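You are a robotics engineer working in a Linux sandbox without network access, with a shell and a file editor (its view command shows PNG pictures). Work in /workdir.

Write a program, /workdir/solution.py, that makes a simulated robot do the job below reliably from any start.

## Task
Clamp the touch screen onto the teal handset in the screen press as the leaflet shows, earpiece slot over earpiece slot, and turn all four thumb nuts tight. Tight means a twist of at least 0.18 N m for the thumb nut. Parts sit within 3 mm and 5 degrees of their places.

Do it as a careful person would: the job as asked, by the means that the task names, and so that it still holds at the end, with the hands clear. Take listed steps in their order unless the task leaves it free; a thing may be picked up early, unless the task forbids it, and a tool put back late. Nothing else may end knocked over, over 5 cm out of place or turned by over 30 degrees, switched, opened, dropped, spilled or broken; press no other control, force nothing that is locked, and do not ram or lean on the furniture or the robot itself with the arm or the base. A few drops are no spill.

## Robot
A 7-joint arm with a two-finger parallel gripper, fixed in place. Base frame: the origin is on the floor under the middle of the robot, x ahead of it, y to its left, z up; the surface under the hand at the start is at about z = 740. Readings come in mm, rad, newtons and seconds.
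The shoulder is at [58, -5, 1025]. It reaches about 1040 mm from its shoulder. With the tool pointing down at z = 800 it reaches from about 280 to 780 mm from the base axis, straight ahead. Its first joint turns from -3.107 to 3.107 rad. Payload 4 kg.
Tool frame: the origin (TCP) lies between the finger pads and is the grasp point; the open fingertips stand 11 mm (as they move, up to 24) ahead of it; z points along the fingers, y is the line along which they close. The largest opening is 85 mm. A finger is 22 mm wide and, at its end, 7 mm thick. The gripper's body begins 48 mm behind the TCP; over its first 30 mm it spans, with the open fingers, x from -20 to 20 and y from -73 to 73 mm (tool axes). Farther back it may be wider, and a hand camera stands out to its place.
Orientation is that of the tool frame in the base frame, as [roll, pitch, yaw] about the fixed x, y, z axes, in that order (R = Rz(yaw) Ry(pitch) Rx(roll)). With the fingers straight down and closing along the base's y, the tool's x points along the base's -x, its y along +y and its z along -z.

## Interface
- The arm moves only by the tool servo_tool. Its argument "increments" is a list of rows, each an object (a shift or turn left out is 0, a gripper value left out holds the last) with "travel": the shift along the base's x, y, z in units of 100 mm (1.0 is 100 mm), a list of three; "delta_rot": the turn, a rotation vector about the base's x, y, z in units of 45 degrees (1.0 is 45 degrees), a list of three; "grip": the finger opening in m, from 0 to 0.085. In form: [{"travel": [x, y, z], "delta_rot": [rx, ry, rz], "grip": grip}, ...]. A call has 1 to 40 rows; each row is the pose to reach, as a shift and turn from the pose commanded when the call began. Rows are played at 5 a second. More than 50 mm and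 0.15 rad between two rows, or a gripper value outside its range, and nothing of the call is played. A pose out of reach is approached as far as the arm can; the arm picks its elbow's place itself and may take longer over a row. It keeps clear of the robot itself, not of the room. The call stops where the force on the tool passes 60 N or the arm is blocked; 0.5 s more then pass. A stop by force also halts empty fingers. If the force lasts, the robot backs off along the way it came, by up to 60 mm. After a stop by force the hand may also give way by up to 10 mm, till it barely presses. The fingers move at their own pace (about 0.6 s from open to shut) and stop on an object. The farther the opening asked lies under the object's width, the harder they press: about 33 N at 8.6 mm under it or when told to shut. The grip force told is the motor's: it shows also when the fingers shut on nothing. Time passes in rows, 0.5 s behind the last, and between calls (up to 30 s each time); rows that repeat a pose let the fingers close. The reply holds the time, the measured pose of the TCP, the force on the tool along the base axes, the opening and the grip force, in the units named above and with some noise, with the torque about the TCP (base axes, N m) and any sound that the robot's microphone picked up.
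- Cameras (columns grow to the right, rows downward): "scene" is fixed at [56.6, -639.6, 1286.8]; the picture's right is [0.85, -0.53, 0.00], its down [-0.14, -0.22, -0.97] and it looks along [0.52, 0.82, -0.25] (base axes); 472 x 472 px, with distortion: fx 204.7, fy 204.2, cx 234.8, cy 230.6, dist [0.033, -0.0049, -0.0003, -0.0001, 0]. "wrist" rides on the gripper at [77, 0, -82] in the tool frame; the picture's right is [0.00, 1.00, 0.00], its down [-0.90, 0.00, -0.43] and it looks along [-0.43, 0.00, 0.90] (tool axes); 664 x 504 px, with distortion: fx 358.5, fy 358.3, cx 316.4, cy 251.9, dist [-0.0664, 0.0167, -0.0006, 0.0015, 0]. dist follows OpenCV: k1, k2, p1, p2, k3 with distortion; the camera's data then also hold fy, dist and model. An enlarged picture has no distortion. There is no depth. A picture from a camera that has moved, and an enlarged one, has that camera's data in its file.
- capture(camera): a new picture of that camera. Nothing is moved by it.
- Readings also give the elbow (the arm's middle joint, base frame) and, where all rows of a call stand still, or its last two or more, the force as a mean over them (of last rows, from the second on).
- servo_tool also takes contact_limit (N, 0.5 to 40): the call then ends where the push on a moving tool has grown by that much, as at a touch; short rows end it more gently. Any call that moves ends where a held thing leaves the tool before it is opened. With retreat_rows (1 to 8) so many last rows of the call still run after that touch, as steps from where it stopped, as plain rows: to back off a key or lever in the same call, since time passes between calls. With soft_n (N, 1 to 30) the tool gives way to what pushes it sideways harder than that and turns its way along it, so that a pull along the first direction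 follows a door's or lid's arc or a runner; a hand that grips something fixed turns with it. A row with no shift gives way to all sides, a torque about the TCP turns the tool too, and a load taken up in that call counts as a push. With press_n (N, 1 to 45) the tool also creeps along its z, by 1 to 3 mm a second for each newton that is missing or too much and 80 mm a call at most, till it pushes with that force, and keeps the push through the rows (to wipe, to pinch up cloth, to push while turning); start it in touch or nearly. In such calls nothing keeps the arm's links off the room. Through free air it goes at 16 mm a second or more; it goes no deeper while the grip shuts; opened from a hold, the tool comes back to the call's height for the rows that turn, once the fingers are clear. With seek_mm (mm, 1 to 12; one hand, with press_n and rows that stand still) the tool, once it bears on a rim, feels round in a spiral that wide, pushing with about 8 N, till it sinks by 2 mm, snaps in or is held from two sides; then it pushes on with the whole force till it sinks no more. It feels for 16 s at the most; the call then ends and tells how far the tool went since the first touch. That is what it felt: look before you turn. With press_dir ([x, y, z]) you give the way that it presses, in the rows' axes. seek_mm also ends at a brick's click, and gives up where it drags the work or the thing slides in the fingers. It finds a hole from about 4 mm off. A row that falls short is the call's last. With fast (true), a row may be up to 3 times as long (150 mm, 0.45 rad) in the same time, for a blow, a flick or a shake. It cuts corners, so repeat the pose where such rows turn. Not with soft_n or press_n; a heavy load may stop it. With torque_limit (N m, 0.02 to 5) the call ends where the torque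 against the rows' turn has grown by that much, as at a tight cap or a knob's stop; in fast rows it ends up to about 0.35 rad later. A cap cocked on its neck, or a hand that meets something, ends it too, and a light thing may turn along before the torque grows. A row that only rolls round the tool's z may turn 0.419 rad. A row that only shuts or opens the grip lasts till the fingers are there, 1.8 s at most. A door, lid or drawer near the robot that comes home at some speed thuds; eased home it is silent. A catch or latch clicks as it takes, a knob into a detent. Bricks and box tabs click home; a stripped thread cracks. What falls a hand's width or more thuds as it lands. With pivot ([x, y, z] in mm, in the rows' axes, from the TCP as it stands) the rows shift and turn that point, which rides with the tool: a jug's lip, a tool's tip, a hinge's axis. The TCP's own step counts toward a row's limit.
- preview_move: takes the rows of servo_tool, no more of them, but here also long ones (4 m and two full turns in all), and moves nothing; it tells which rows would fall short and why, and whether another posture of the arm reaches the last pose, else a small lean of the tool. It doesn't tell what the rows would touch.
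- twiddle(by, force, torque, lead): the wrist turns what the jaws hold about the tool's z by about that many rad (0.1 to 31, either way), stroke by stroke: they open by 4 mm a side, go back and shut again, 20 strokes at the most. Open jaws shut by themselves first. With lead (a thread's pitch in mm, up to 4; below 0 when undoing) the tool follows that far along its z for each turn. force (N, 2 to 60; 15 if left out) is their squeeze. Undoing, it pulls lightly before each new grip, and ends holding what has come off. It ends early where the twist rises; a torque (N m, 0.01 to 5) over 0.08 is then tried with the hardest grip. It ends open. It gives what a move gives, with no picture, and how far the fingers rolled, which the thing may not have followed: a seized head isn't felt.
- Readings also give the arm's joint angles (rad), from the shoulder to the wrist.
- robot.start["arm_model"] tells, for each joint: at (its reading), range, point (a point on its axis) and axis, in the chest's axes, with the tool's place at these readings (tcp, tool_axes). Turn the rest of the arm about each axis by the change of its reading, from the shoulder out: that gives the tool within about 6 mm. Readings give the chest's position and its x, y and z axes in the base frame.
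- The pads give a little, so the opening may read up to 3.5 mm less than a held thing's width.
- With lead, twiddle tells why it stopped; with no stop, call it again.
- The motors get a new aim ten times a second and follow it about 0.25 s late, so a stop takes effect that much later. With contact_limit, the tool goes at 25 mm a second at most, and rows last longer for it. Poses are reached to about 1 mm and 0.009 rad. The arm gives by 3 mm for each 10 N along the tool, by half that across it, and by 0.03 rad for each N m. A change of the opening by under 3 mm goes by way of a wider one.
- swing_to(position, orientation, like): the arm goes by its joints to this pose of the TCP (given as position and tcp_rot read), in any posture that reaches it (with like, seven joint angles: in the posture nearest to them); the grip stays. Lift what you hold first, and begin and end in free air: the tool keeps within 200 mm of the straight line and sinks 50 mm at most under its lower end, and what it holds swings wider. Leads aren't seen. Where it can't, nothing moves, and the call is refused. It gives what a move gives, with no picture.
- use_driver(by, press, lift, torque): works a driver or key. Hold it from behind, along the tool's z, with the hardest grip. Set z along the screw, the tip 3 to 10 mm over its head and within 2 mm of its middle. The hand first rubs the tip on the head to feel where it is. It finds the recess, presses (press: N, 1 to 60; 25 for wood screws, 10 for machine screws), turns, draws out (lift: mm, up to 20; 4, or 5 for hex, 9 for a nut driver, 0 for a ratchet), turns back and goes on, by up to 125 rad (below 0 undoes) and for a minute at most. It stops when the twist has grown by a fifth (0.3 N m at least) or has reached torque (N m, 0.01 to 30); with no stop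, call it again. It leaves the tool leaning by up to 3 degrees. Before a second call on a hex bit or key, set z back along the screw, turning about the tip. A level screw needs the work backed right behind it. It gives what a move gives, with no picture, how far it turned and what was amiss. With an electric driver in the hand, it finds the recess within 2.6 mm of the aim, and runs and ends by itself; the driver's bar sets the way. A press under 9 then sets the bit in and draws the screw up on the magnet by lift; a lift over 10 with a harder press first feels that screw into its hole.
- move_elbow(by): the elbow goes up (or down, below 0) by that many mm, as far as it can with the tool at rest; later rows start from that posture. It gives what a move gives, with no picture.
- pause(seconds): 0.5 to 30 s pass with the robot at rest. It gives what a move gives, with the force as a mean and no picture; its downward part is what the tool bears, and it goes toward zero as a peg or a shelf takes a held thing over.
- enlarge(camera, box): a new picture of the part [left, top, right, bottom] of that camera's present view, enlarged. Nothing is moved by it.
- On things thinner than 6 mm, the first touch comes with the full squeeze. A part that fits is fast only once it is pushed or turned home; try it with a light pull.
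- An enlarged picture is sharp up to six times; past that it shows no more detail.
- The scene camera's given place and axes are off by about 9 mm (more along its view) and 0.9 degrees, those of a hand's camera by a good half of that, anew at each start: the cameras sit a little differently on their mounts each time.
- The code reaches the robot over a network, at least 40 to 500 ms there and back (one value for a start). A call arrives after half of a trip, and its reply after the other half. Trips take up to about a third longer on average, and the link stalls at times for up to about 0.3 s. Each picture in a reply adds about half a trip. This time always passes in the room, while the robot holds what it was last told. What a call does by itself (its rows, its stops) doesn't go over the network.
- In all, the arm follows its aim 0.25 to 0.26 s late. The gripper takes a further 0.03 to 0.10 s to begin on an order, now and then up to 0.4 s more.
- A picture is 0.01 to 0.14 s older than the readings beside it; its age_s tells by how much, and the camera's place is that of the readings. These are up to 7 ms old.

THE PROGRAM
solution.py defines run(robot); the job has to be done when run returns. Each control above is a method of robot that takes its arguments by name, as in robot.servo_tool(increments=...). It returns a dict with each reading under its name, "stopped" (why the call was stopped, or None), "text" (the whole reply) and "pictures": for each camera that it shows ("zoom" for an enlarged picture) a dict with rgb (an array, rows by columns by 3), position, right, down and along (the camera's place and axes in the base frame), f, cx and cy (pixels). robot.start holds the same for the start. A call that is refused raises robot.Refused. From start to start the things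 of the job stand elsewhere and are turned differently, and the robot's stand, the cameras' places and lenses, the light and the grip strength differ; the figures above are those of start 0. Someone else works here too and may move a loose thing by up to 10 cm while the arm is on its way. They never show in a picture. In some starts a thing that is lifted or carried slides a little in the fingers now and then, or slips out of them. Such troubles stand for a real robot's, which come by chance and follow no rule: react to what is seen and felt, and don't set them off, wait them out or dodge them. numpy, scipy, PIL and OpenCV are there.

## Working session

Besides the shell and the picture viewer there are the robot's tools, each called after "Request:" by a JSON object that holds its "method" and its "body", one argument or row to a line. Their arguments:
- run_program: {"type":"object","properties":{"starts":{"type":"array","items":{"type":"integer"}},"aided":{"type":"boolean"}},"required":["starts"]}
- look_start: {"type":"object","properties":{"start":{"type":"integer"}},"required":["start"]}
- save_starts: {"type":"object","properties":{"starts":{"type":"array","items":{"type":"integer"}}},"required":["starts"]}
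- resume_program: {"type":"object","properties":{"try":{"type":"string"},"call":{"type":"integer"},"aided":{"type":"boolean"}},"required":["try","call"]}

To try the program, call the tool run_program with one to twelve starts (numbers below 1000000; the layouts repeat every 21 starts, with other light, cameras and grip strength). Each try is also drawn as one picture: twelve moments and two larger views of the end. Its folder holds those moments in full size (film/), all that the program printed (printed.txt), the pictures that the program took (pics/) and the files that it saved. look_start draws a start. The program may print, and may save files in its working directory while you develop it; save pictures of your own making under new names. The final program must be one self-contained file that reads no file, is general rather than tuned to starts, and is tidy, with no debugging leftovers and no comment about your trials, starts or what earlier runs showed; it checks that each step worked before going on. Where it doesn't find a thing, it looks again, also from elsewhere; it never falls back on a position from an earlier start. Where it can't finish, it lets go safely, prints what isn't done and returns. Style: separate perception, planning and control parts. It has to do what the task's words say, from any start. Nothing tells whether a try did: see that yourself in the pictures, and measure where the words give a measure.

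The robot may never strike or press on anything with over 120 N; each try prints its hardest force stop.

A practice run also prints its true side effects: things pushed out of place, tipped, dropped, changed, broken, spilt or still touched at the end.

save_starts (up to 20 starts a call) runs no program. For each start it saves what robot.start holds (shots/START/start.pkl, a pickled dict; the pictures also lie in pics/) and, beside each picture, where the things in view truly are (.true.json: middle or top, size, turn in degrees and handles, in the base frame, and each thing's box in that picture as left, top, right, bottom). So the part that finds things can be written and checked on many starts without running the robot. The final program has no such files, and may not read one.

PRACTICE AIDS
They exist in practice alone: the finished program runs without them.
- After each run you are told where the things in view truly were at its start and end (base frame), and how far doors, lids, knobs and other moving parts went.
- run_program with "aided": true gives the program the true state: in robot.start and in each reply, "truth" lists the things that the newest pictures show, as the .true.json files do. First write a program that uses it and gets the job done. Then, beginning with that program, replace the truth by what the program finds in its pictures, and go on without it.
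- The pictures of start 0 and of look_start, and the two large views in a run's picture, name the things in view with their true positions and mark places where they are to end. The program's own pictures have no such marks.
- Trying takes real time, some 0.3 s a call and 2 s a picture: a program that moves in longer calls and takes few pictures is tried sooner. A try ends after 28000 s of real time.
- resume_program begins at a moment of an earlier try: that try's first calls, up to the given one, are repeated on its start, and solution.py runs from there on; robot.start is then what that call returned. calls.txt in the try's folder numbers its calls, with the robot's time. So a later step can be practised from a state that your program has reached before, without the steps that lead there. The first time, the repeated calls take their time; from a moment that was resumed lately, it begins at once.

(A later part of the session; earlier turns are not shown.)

View /workdir/view/sheet_wrist0.png

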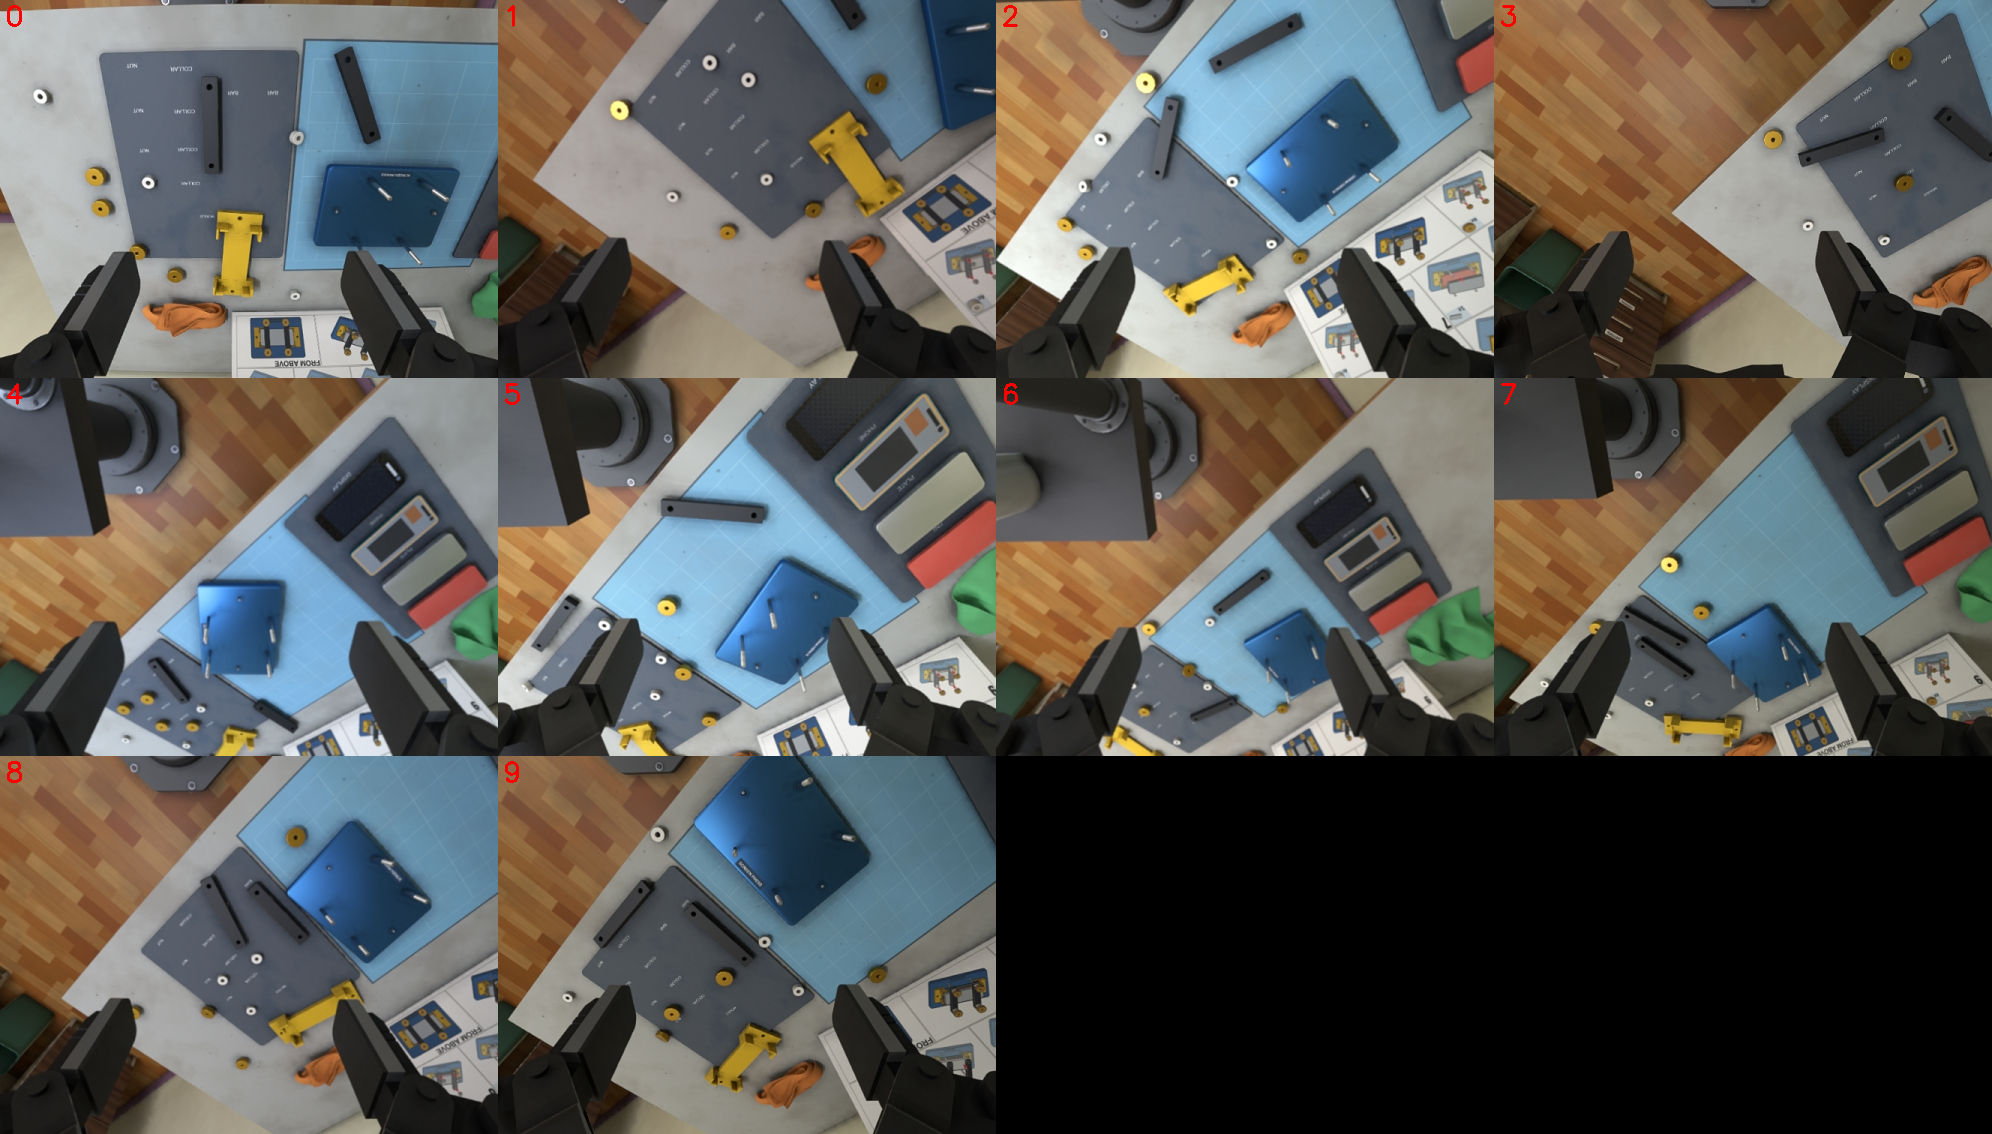

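View /workdir/view/sheet_wrist1.png

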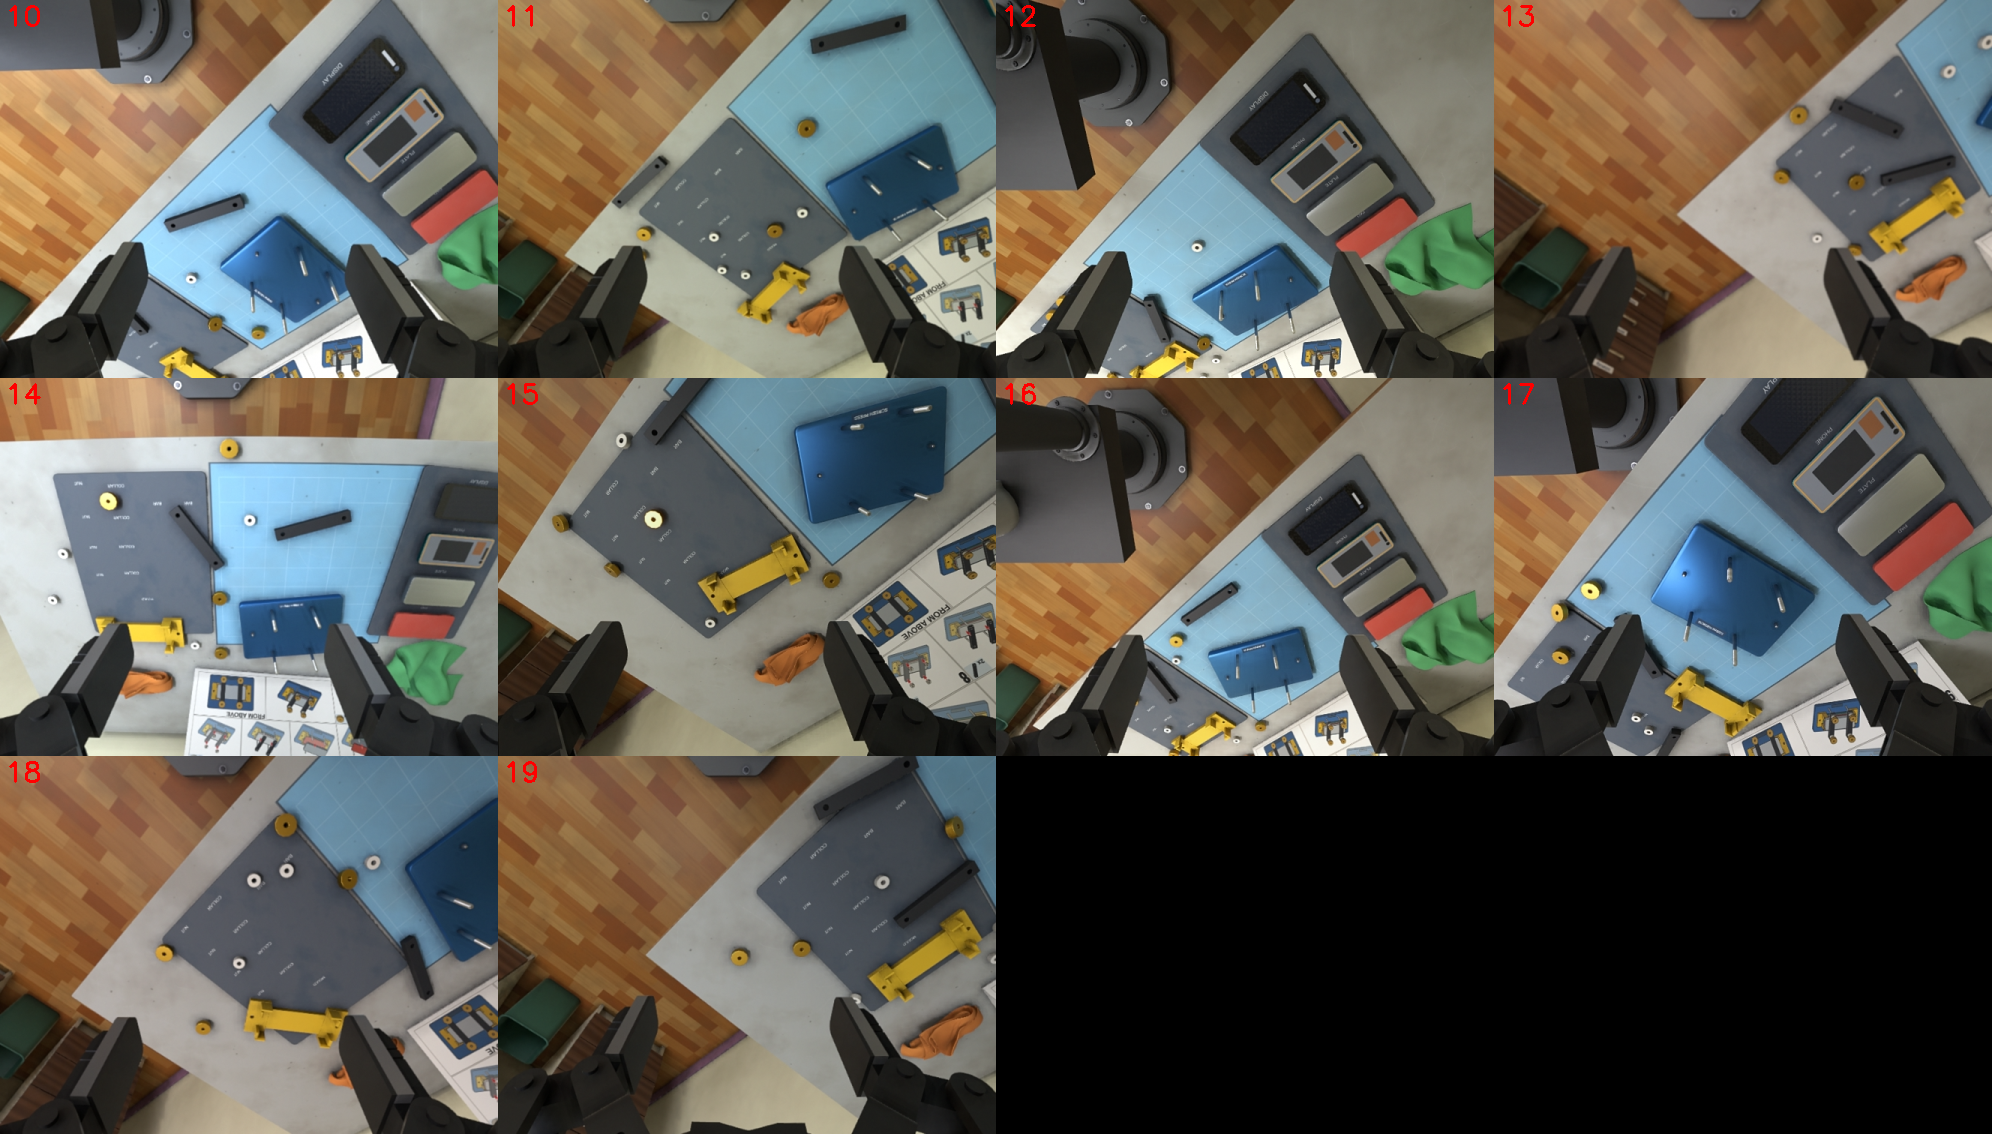

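View /workdir/view/sheet_scene0.png

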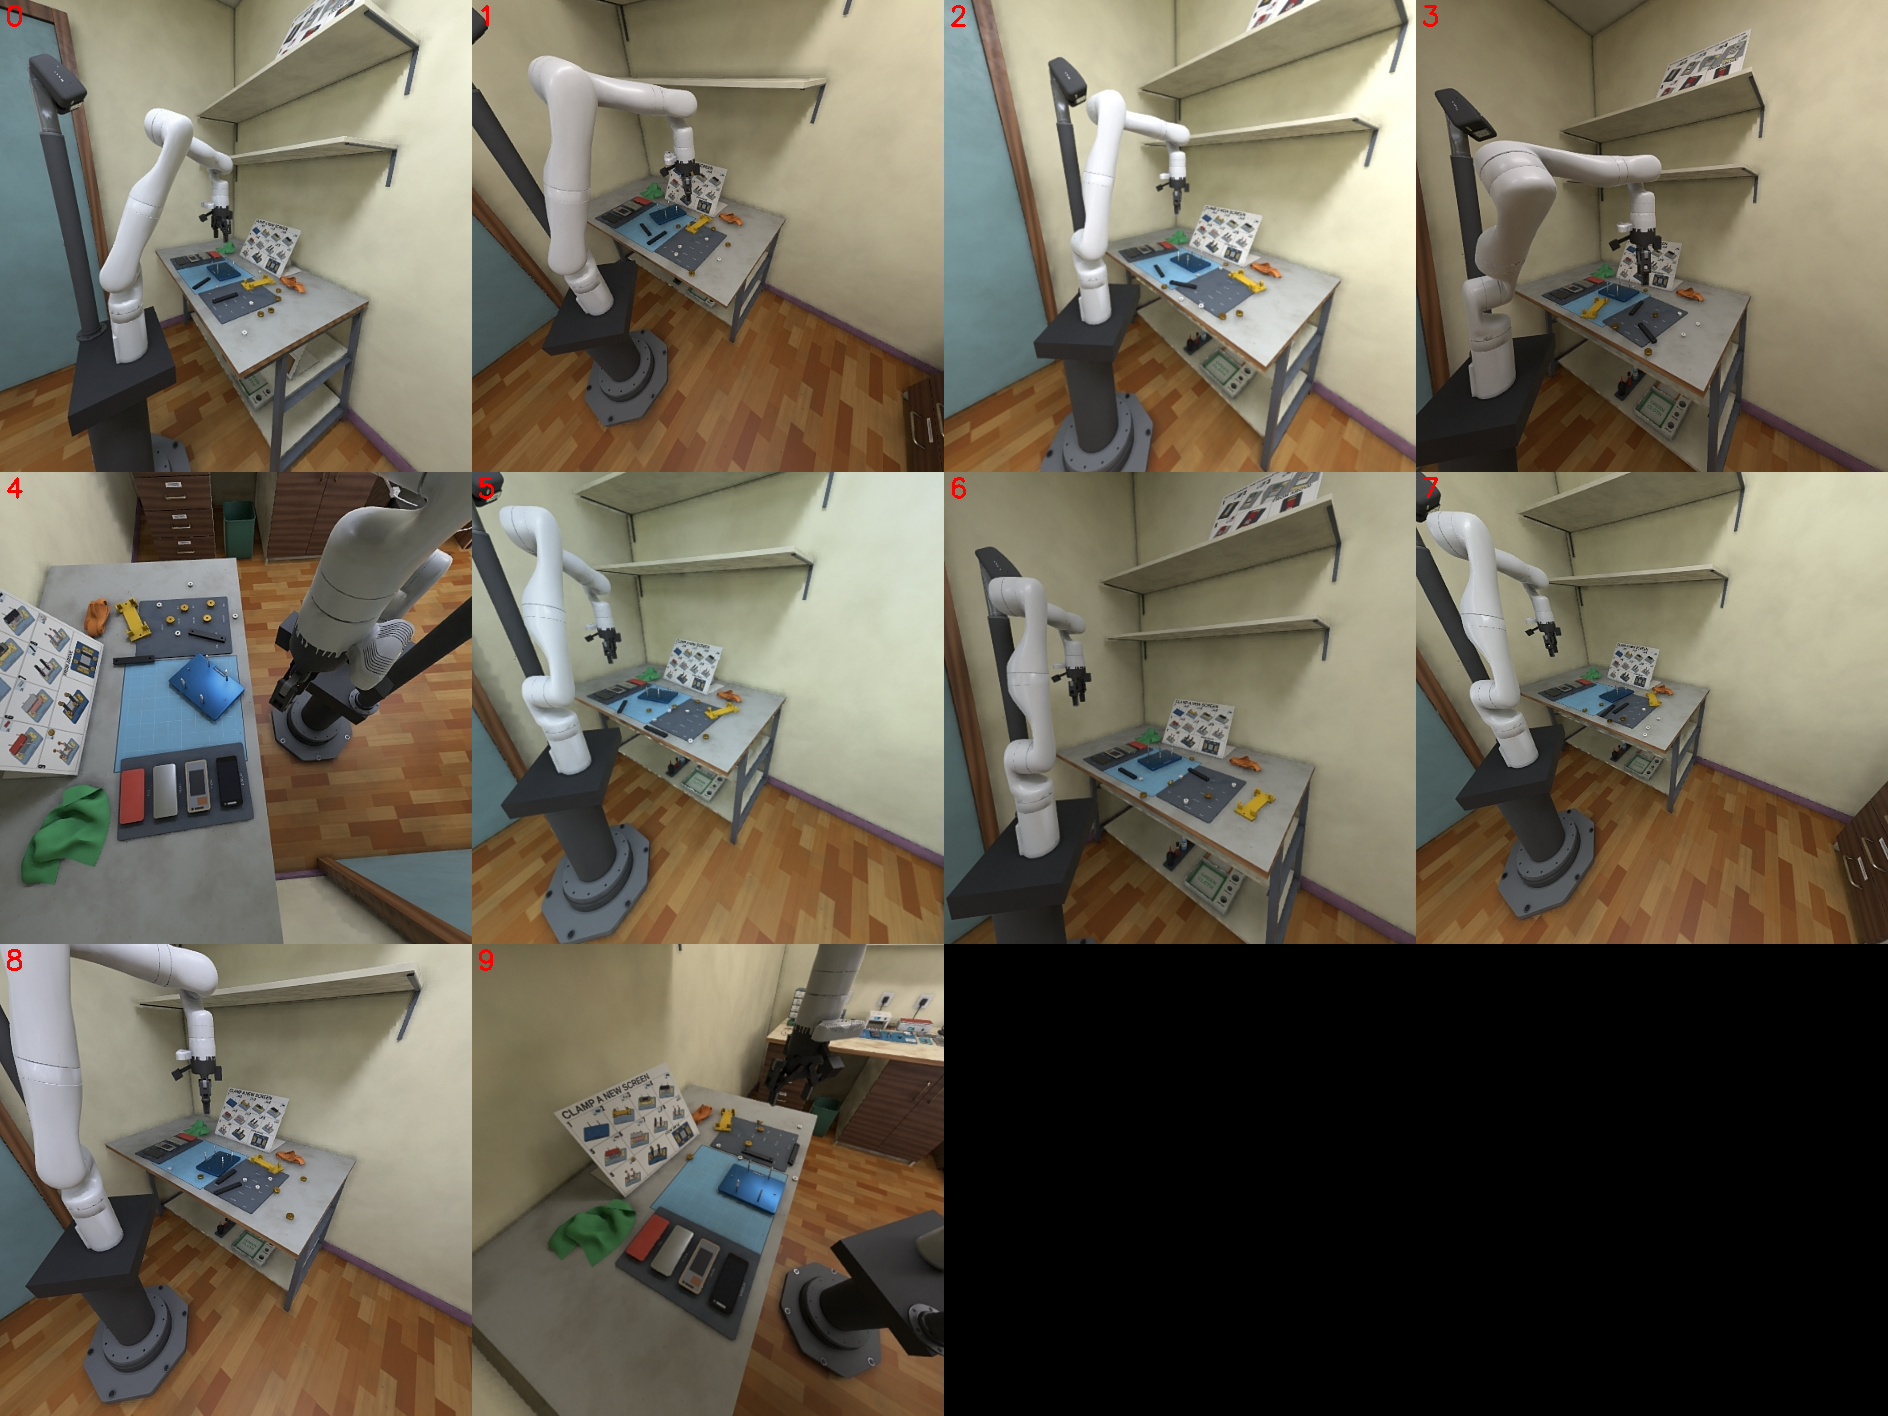

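```bash
cd /workdir; cat > dev/base.py <<'E'
import numpy as np, cv2
from scipy.spatial.transform import Rotation as Rot
def Rm(r): return Rot.from_euler('xyz', r['tcp_rot']).as_matrix()
def down(yaw):
    return Rot.from_euler('xyz',[np.pi,0,yaw]).as_matrix()
class A:
    def __init__(s, robot):
        s.r=robot; s.last=robot.start; s.p=np.array(s.last['position'],float); s.R=Rm(s.last)
    def go(s,p=None,R=None,grip=None,step=45,hold=1,**kw):
        p=s.p if p is None else np.array(p,float); R=s.R if R is None else R
        d=p-s.p; rv=Rot.from_matrix(R@s.R.T).as_rotvec()
        n=max(1,int(np.ceil(max(np.linalg.norm(d)/step,np.linalg.norm(rv)/0.14))))
        rows=[{'travel':list(d*(i+1)/n/100),'delta_rot':list(rv*(i+1)/n/(np.pi/4))} for i in range(n)]
        if grip is not None:
            for r in rows: r['grip']=grip/1000
        rows+=[rows[-1]]*hold
        s.last=s.r.servo_tool(increments=rows,**kw)
        if s.last['stopped']:
            s.p=np.array(s.last['position'],float); s.R=Rm(s.last)
        else: s.p=p; s.R=R
        return s.last
E
cp dev/base.py solution.py; cat >> solution.py <<'E'
def run(robot):
    a=A(robot)
    r=robot.enlarge(camera='scene',box=[235,210,315,290]); print(r['text']); print({k:v for k,v in r['pictures']['zoom'].items() if k!='rgb'}, r['pictures']['zoom']['rgb'].shape)
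    r=a.go([520,330,1000],Rot.from_euler('y',-0.5).as_matrix()@down(np.pi)); print(r['text'], r['pictures'].keys())
    r=robot.capture(camera='wrist'); print(r['text'], r['pictures'].keys())
    r=a.go([520,330,1000],down(0.001+0)); print(r['text'])
    r=a.go([580,360,1000],Rot.from_euler('y',-1.2).as_matrix()@down(0)); print(r['text'])
    r=robot.capture(camera='wrist')
    r=robot.enlarge(camera='wrist',box=[160,50,480,300]);print({k:v for k,v in r['pictures']['zoom'].items() if k!='rgb'}, r['pictures']['zoom']['rgb'].shape)
E
```

```text
(no output)
```

Request:
{"method": "run_program", "body": {
  "starts": [0],
  "aided": true
}}

```text
start 0: the program ran to its end; ended at 13 s after 7 calls; force stops 0; side effects: none; picture: runs/003_start0/film.png
truly, at the start (base frame, mm): press base middle [586.0, 355.0, 779.0], turned -92.0 degrees; alignment mould middle [677.0, 125.0, 759.0], turned 175.0 degrees; glued teal handset middle [491.0, 620.0, 756.0], turned -92.0 degrees; touch screen middle [408.0, 623.0, 754.0], turned -92.0 degrees; silicone pad middle [657.0, 613.0, 756.0], turned -92.0 degrees; pressure plate middle [574.0, 616.0, 758.0], turned -92.0 degrees; clamp bar middle [421.0, 287.0, 746.0], turned -62.0 degrees; clamp bar middle [459.0, 93.0, 751.0], turned 89.0 degrees; nylon collar middle [415.0, -132.0, 744.0], turned -102.0 degrees; nylon collar middle [538.0, -2.0, 749.0], turned 169.0 degrees; nylon collar middle [474.0, 209.0, 748.0], turned 121.0 degrees; nylon collar middle [773.0, 235.0, 744.0], turned 27.0 degrees; thumb nut middle [529.0, -81.0, 746.0], turned 172.0 degrees; thumb nut middle [582.0, -84.0, 746.0], turned 135.0 degrees; thumb nut middle [664.0, -39.0, 751.0], turned 37.0 degrees; thumb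 nut middle [720.0, 17.0, 746.0], turned -144.0 degrees
truly, at the end (base frame, mm): press base middle [586.0, 355.0, 779.0], turned -92.0 degrees; alignment mould middle [677.0, 125.0, 759.0], turned 175.0 degrees; glued teal handset middle [491.0, 620.0, 756.0], turned -92.0 degrees; touch screen middle [408.0, 623.0, 754.0], turned -92.0 degrees; silicone pad middle [657.0, 613.0, 756.0], turned -92.0 degrees; pressure plate middle [574.0, 616.0, 758.0], turned -92.0 degrees; clamp bar middle [421.0, 287.0, 746.0], turned -62.0 degrees; clamp bar middle [459.0, 93.0, 751.0], turned 89.0 degrees; nylon collar middle [415.0, -132.0, 744.0], turned -102.0 degrees; nylon collar middle [773.0, 235.0, 744.0], turned 27.0 degrees; thumb nut middle [529.0, -81.0, 746.0], turned 172.0 degrees; thumb nut middle [582.0, -84.0, 746.0], turned 135.0 degrees; thumb nut middle [664.0, -39.0, 751.0], turned 37.0 degrees; thumb nut middle [720.0, 17.0, 746.0], turned -144.0 degrees; layer parts board middle [526.0, 618.0, 746.0], turned -92.0 degrees; leaflet middle [914.0, 327.0, 873.0], turned -90.0 degrees
5.90 times; it has an f, cx and cy of its own
{'position': array([  56.6, -639.6, 1286.8]), 'right': array([ 0.8458, -0.5335,  0.    ]), 'down': array([-0.1357, -0.2151, -0.9671]), 'along': array([ 0.516 ,  0.818 , -0.2543]), 'f': 1207.4, 'cx': -0.1, 'cy': 121.4, 'age_s': 0.047} (472, 472, 3)
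clock: 2.4
position: [520.5, 330.1, 999.2]
tcp_rot: [3.138, 0.497, 3.138]
ft_force: [-0.1, 0.2, -0.4]
torque: [0.04, 0.03, 0.0]
width: 85.2
gripper_force: 0.0
joint angles: [0.358, 0.517, -0.695, 1.585, 0.885, 1.007, 1.759]
elbow: [256.3, 67.2, 1394.6]
joints allow a turn about the tool's z of: [6.283, -1.396]
chest position: [-0.1, -0.0, 1024.8]
chest axes: [[1.0, 0.0001, 0.0], [-0.0001, 1.0, 0.0], [0.0, 0.0, 1.0]] dict_keys([])
taken dict_keys(['wrist'])
clock: 8.4
position: [519.6, 329.9, 999.3]
tcp_rot: [3.138, 0.003, -0.002]
ft_force: [0.3, 0.1, -0.6]
torque: [0.02, -0.01, -0.01]
width: 85.2
gripper_force: 0.1
joint angles: [0.539, 0.665, -0.169, 1.068, 0.106, 1.421, -0.689]
elbow: [284.6, 126.2, 1357.4]
joints allow a turn about the tool's z of: [2.618, -4.189]
chest position: [-0.1, -0.0, 1024.8]
chest axes: [[1.0, 0.0, 0.0], [0.0, 1.0, 0.0], [0.0, 0.0, 1.0]]
clock: 11.9
position: [579.8, 359.9, 1000.0]
tcp_rot: [3.14, -1.199, -0.002]
ft_force: [-0.4, 0.3, -0.7]
torque: [0.03, 0.02, 0.04]
width: 85.2
gripper_force: 0.0
joint angles: [1.766, 1.058, 1.354, 1.922, 1.414, -0.024, -2.541]
elbow: [-0.1, 365.3, 1226.9]
joints allow a turn about the tool's z of: [3.491, -5.934]
chest position: [-0.1, -0.0, 1024.8]
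chest axes: [[1.0, 0.0, 0.0], [0.0, 1.0, 0.0], [0.0, 0.0, 1.0]]
{'position': array([ 532.7,  360.6, 1101.4]), 'right': array([-0.0041, -1.    ,  0.0012]), 'down': array([-0.7284,  0.0022, -0.6852]), 'along': array([ 0.6852, -0.0036, -0.7284]), 'f': 702.6, 'cx': 325.6, 'cy': 408.5, 'age_s': 0.036} (504, 664, 3)
```

```bash
cd /workdir; ls -R runs/003_start0; cat runs/003_start0/calls.txt; cat runs/003_start0/printed.txt | head -30
```

```text
runs/003_start0:
calls.txt
film
film.png
pics
printed.txt
solution.py

runs/003_start0/film:
00_0s.png
01_0s.png
02_0s.png
03_8s.png
04_8s.png
05_8s.png
06_8s.png
07_8s.png
08_8s.png
09_13s.png
10_13s.png
11_13s.png

runs/003_start0/pics:
000_scene.json
000_scene.png
000_wrist.json
000_wrist.png
001_zoom.json
001_zoom.png
003_wrist.json
003_wrist.png
007_wrist.json
007_wrist.png
008_zoom.json
008_zoom.png
1 0.2 s enlarge
2 2.4 s servo_tool
3 2.7 s capture
4 8.4 s servo_tool
5 11.9 s servo_tool
6 12.2 s capture
7 12.6 s enlarge
5.90 times; it has an f, cx and cy of its own
{'position': array([  56.6, -639.6, 1286.8]), 'right': array([ 0.8458, -0.5335,  0.    ]), 'down': array([-0.1357, -0.2151, -0.9671]), 'along': array([ 0.516 ,  0.818 , -0.2543]), 'f': 1207.4, 'cx': -0.1, 'cy': 121.4, 'age_s': 0.047} (472, 472, 3)
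clock: 2.4
position: [520.5, 330.1, 999.2]
tcp_rot: [3.138, 0.497, 3.138]
ft_force: [-0.1, 0.2, -0.4]
torque: [0.04, 0.03, 0.0]
width: 85.2
gripper_force: 0.0
joint angles: [0.358, 0.517, -0.695, 1.585, 0.885, 1.007, 1.759]
elbow: [256.3, 67.2, 1394.6]
joints allow a turn about the tool's z of: [6.283, -1.396]
chest position: [-0.1, -0.0, 1024.8]
chest axes: [[1.0, 0.0001, 0.0], [-0.0001, 1.0, 0.0], [0.0, 0.0, 1.0]] dict_keys([])
taken dict_keys(['wrist'])
clock: 8.4
position: [519.6, 329.9, 999.3]
tcp_rot: [3.138, 0.003, -0.002]
ft_force: [0.3, 0.1, -0.6]
torque: [0.02, -0.01, -0.01]
width: 85.2
gripper_force: 0.1
joint angles: [0.539, 0.665, -0.169, 1.068, 0.106, 1.421, -0.689]
elbow: [284.6, 126.2, 1357.4]
joints allow a turn about the tool's z of: [2.618, -4.189]
chest position: [-0.1, -0.0, 1024.8]
chest axes: [[1.0, 0.0, 0.0], [0.0, 1.0, 0.0], [0.0, 0.0, 1.0]]
clock: 11.9
position: [579.8, 359.9, 1000.0]
tcp_rot: [3.14, -1.199, -0.002]
```

View /workdir/runs/003_start0/film.png

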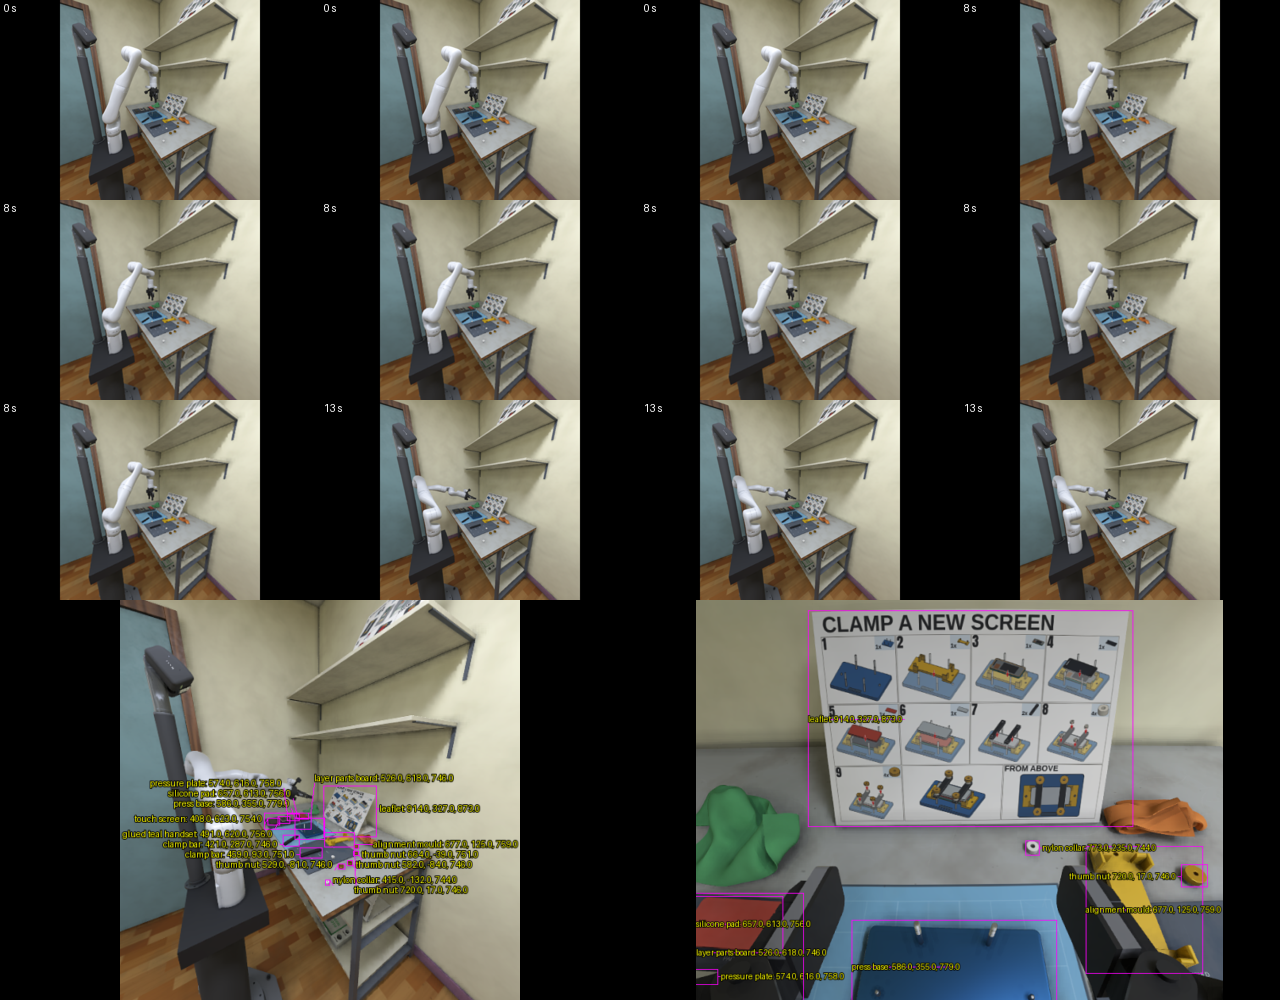

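```bash
cd /workdir; cp dev/base.py solution.py; cat >> solution.py <<'E'
def run(robot):
    a=A(robot)
    r=a.go([520,330,1000],down(0.001+0))
    r=a.go([580,360,1000],Rot.from_euler('y',-1.2).as_matrix()@down(0))
    for y in (40,120,200):
        for x in (150,275,400):
            r=robot.enlarge(camera='wrist',box=[x,y,x+150,y+95])
    r=a.go([560,355,900],down(0))
    r=robot.capture(camera='wrist')
    r=a.go([560,125,900],down(0))
    r=a.go([677,125,850],down(0))
    r=robot.capture(camera='wrist')
    r=a.go([677,125,850],down(1.57))
    r=robot.capture(camera='wrist')
    r=a.go([677,125,900],down(1.57))
    r=a.go([450,620,900],down(1.57))
    r=a.go([450,620,850],down(1.57))
    r=robot.capture(camera='wrist')
    r=a.go([560,560,850],down(1.57))
    r=robot.capture(camera='wrist')
    r=a.go([500,560,850],down(0))
    r=robot.capture(camera='wrist')
    r=a.go([500,560,900],down(0))
    r=a.go([470,200,900],down(0))
    r=a.go([470,200,800],down(0))
    r=robot.capture(camera='wrist')
    r=a.go([540,-50,800],down(0))
    r=robot.capture(camera='wrist')
    print(r['truth'])
E
```

```text
(no output)
```

Request:
{"method": "run_program", "body": {
  "starts": [0],
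  "aided": true
}}

```text
start 0: the program ran to its end; ended at 47 s after 32 calls; force stops 0; side effects: none; picture: runs/004_start0/film.png
truly, at the start (base frame, mm): press base middle [586.0, 355.0, 779.0], turned -92.0 degrees; alignment mould middle [677.0, 125.0, 759.0], turned 175.0 degrees; glued teal handset middle [491.0, 620.0, 756.0], turned -92.0 degrees; touch screen middle [408.0, 623.0, 754.0], turned -92.0 degrees; silicone pad middle [657.0, 613.0, 756.0], turned -92.0 degrees; pressure plate middle [574.0, 616.0, 758.0], turned -92.0 degrees; clamp bar middle [421.0, 287.0, 746.0], turned -62.0 degrees; clamp bar middle [459.0, 93.0, 751.0], turned 89.0 degrees; nylon collar middle [415.0, -132.0, 744.0], turned -102.0 degrees; nylon collar middle [538.0, -2.0, 749.0], turned 169.0 degrees; nylon collar middle [474.0, 209.0, 748.0], turned 121.0 degrees; nylon collar middle [773.0, 235.0, 744.0], turned 27.0 degrees; thumb nut middle [529.0, -81.0, 746.0], turned 172.0 degrees; thumb nut middle [582.0, -84.0, 746.0], turned 135.0 degrees; thumb nut middle [664.0, -39.0, 751.0], turned 37.0 degrees; thumb nut middle [720.0, 17.0, 746.0], turned -144.0 degrees
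truly, at the end (base frame, mm): press base middle [586.0, 355.0, 779.0], turned -92.0 degrees; alignment mould middle [677.0, 125.0, 759.0], turned 175.0 degrees; glued teal handset middle [491.0, 620.0, 756.0], turned -92.0 degrees; touch screen middle [408.0, 623.0, 754.0], turned -92.0 degrees; silicone pad middle [657.0, 613.0, 756.0], turned -92.0 degrees; pressure plate middle [574.0, 616.0, 758.0], turned -92.0 degrees; clamp bar middle [421.0, 287.0, 746.0], turned -62.0 degrees; clamp bar middle [459.0, 93.0, 751.0], turned 89.0 degrees; nylon collar middle [415.0, -132.0, 744.0], turned -102.0 degrees; nylon collar middle [538.0, -2.0, 749.0], turned 169.0 degrees; nylon collar middle [773.0, 235.0, 744.0], turned 27.0 degrees; thumb nut middle [529.0, -81.0, 746.0], turned 172.0 degrees; thumb nut middle [582.0, -84.0, 746.0], turned 135.0 degrees; thumb nut middle [664.0, -39.0, 751.0], turned 37.0 degrees; thumb nut middle [720.0, 17.0, 746.0], turned -144.0 degrees; clamp parts board middle [525.0, 80.0, 742.0], turned -90.0 degrees
[{'name': 'press base', 'centre': [586.0, 355.0, 779.0], 'size': [200.0, 140.0, 78.0], 'yaw': -92.0, 'tilt': 0, 'foot_top_z': [740.0, 818.0]}, {'name': 'alignment mould', 'centre': [677.0, 125.0, 759.0], 'size': [174.0, 70.0, 28.0], 'yaw': 175.0, 'tilt': 0, 'foot_top_z': [745.0, 773.0]}, {'name': 'glued teal handset', 'centre': [491.0, 620.0, 756.0], 'size': [126.0, 58.0, 7.0], 'yaw': -92.0, 'tilt': 0, 'foot_top_z': [753.0, 760.0]}, {'name': 'touch screen', 'centre': [408.0, 623.0, 754.0], 'size': [126.0, 58.0, 3.0], 'yaw': -92.0, 'tilt': 0, 'foot_top_z': [753.0, 756.0]}, {'name': 'silicone pad', 'centre': [657.0, 613.0, 756.0], 'size': [126.0, 58.0, 6.0], 'yaw': -92.0, 'tilt': 0, 'foot_top_z': [753.0, 759.0]}, {'name': 'pressure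 plate', 'centre': [574.0, 616.0, 758.0], 'size': [126.0, 58.0, 10.0], 'yaw': -92.0, 'tilt': 0, 'foot_top_z': [753.0, 763.0]}, {'name': 'clamp bar', 'centre': [421.0, 287.0, 746.0], 'size': [20.0, 128.0, 12.0], 'yaw': -62.0, 'tilt': 0, 'foot_top_z': [740.0, 752.0]}, {'name': 'clamp bar', 'centre': [459.0, 93.0, 751.0], 'size': [20.0, 128.0, 12.0], 'yaw': 89.0, 'tilt': 0, 'foot_top_z': [745.0, 757.0]}, {'name': 'nylon collar', 'centre': [415.0, -132.0, 744.0], 'size': [18.0, 18.0, 9.0], 'yaw': -102.0, 'tilt': 0, 'foot_top_z': [740.0, 749.0]}, {'name': 'nylon collar', 'centre': [538.0, -2.0, 749.0], 'size': [18.0, 18.0, 9.0], 'yaw': 169.0, 'tilt': 0, 'foot_top_z': [745.0, 754.0]}, {'name': 'nylon collar', 'centre': [773.0, 235.0, 744.0], 'size': [18.0, 18.0, 9.0], 'yaw': 27.0, 'tilt': 0, 'foot_top_z': [740.0, 749.0]}, {'name': 'thumb nut', 'centre': [529.0, -81.0, 746.0], 'size': [28.0, 28.0, 13.0], 'yaw': 172.0, 'tilt': 0, 'foot_top_z': [740.0, 753.0]}, {'name': 'thumb nut', 'centre': [582.0, -84.0, 746.0], 'size': [28.0, 28.0, 13.0], 'yaw': 135.0, 'tilt': 0, 'foot_top_z': [740.0, 753.0]}, {'name': 'thumb nut', 'centre': [664.0, -39.0, 751.0], 'size': [28.0, 28.0, 13.0], 'yaw': 37.0, 'tilt': 0, 'foot_top_z': [745.0, 758.0]}, {'name': 'thumb nut', 'centre': [720.0, 17.0, 746.0], 'size': [28.0, 28.0, 13.0], 'yaw': -144.0, 'tilt': 0, 'foot_top_z': [740.0, 753.0]}, {'name': 'clamp parts board', 'centre': [525.0, 80.0, 742.0], 'size': [250.0, 320.0, 5.0], 'yaw': -90.0, 'tilt': 0, 'foot_top_z': [740.0, 745.0]}]
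```

```bash
cd /workdir; ls runs/004_start0/pics; cat > dev/tile.py <<'E'
import sys,cv2,numpy as np
out=sys.argv[1]; nc=int(sys.argv[2]); sc=float(sys.argv[3]); fs=sys.argv[4:]
ims=[]
for f in fs:
    im=cv2.imread(f); im=cv2.resize(im,None,fx=sc,fy=sc,interpolation=cv2.INTER_AREA if sc<1 else cv2.INTER_CUBIC)
    cv2.putText(im,f.split('/')[-1][:-4],(4,16),0,0.5,(0,0,255),1); ims.append(im)
h=max(i.shape[0] for i in ims); w=max(i.shape[1] for i in ims)
ims=[cv2.copyMakeBorder(i,0,h-i.shape[0],0,w-i.shape[1],0) for i in ims]
while len(ims)%nc: ims.append(np.zeros_like(ims[0]))
cv2.imwrite(out,np.vstack([np.hstack(ims[i:i+nc]) for i in range(0,len(ims),nc)]))
E
python3 dev/tile.py view/a.png 3 1 runs/004_start0/pics/*zoom.png; python3 dev/tile.py view/b.png 3 1 $(ls runs/004_start0/pics/*wrist.png | tail -n +2)
```

```text
000_scene.json
000_scene.png
000_wrist.json
000_wrist.png
004_zoom.json
004_zoom.png
005_zoom.json
005_zoom.png
006_zoom.json
006_zoom.png
007_zoom.json
007_zoom.png
008_zoom.json
008_zoom.png
009_zoom.json
009_zoom.png
011_zoom.json
011_zoom.png
012_zoom.json
012_zoom.png
013_zoom.json
013_zoom.png
015_wrist.json
015_wrist.png
019_wrist.json
019_wrist.png
022_wrist.json
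022_wrist.png
027_wrist.json
027_wrist.png
029_wrist.json
029_wrist.png
032_wrist.json
032_wrist.png
037_wrist.json
037_wrist.png
040_wrist.json
040_wrist.png
```

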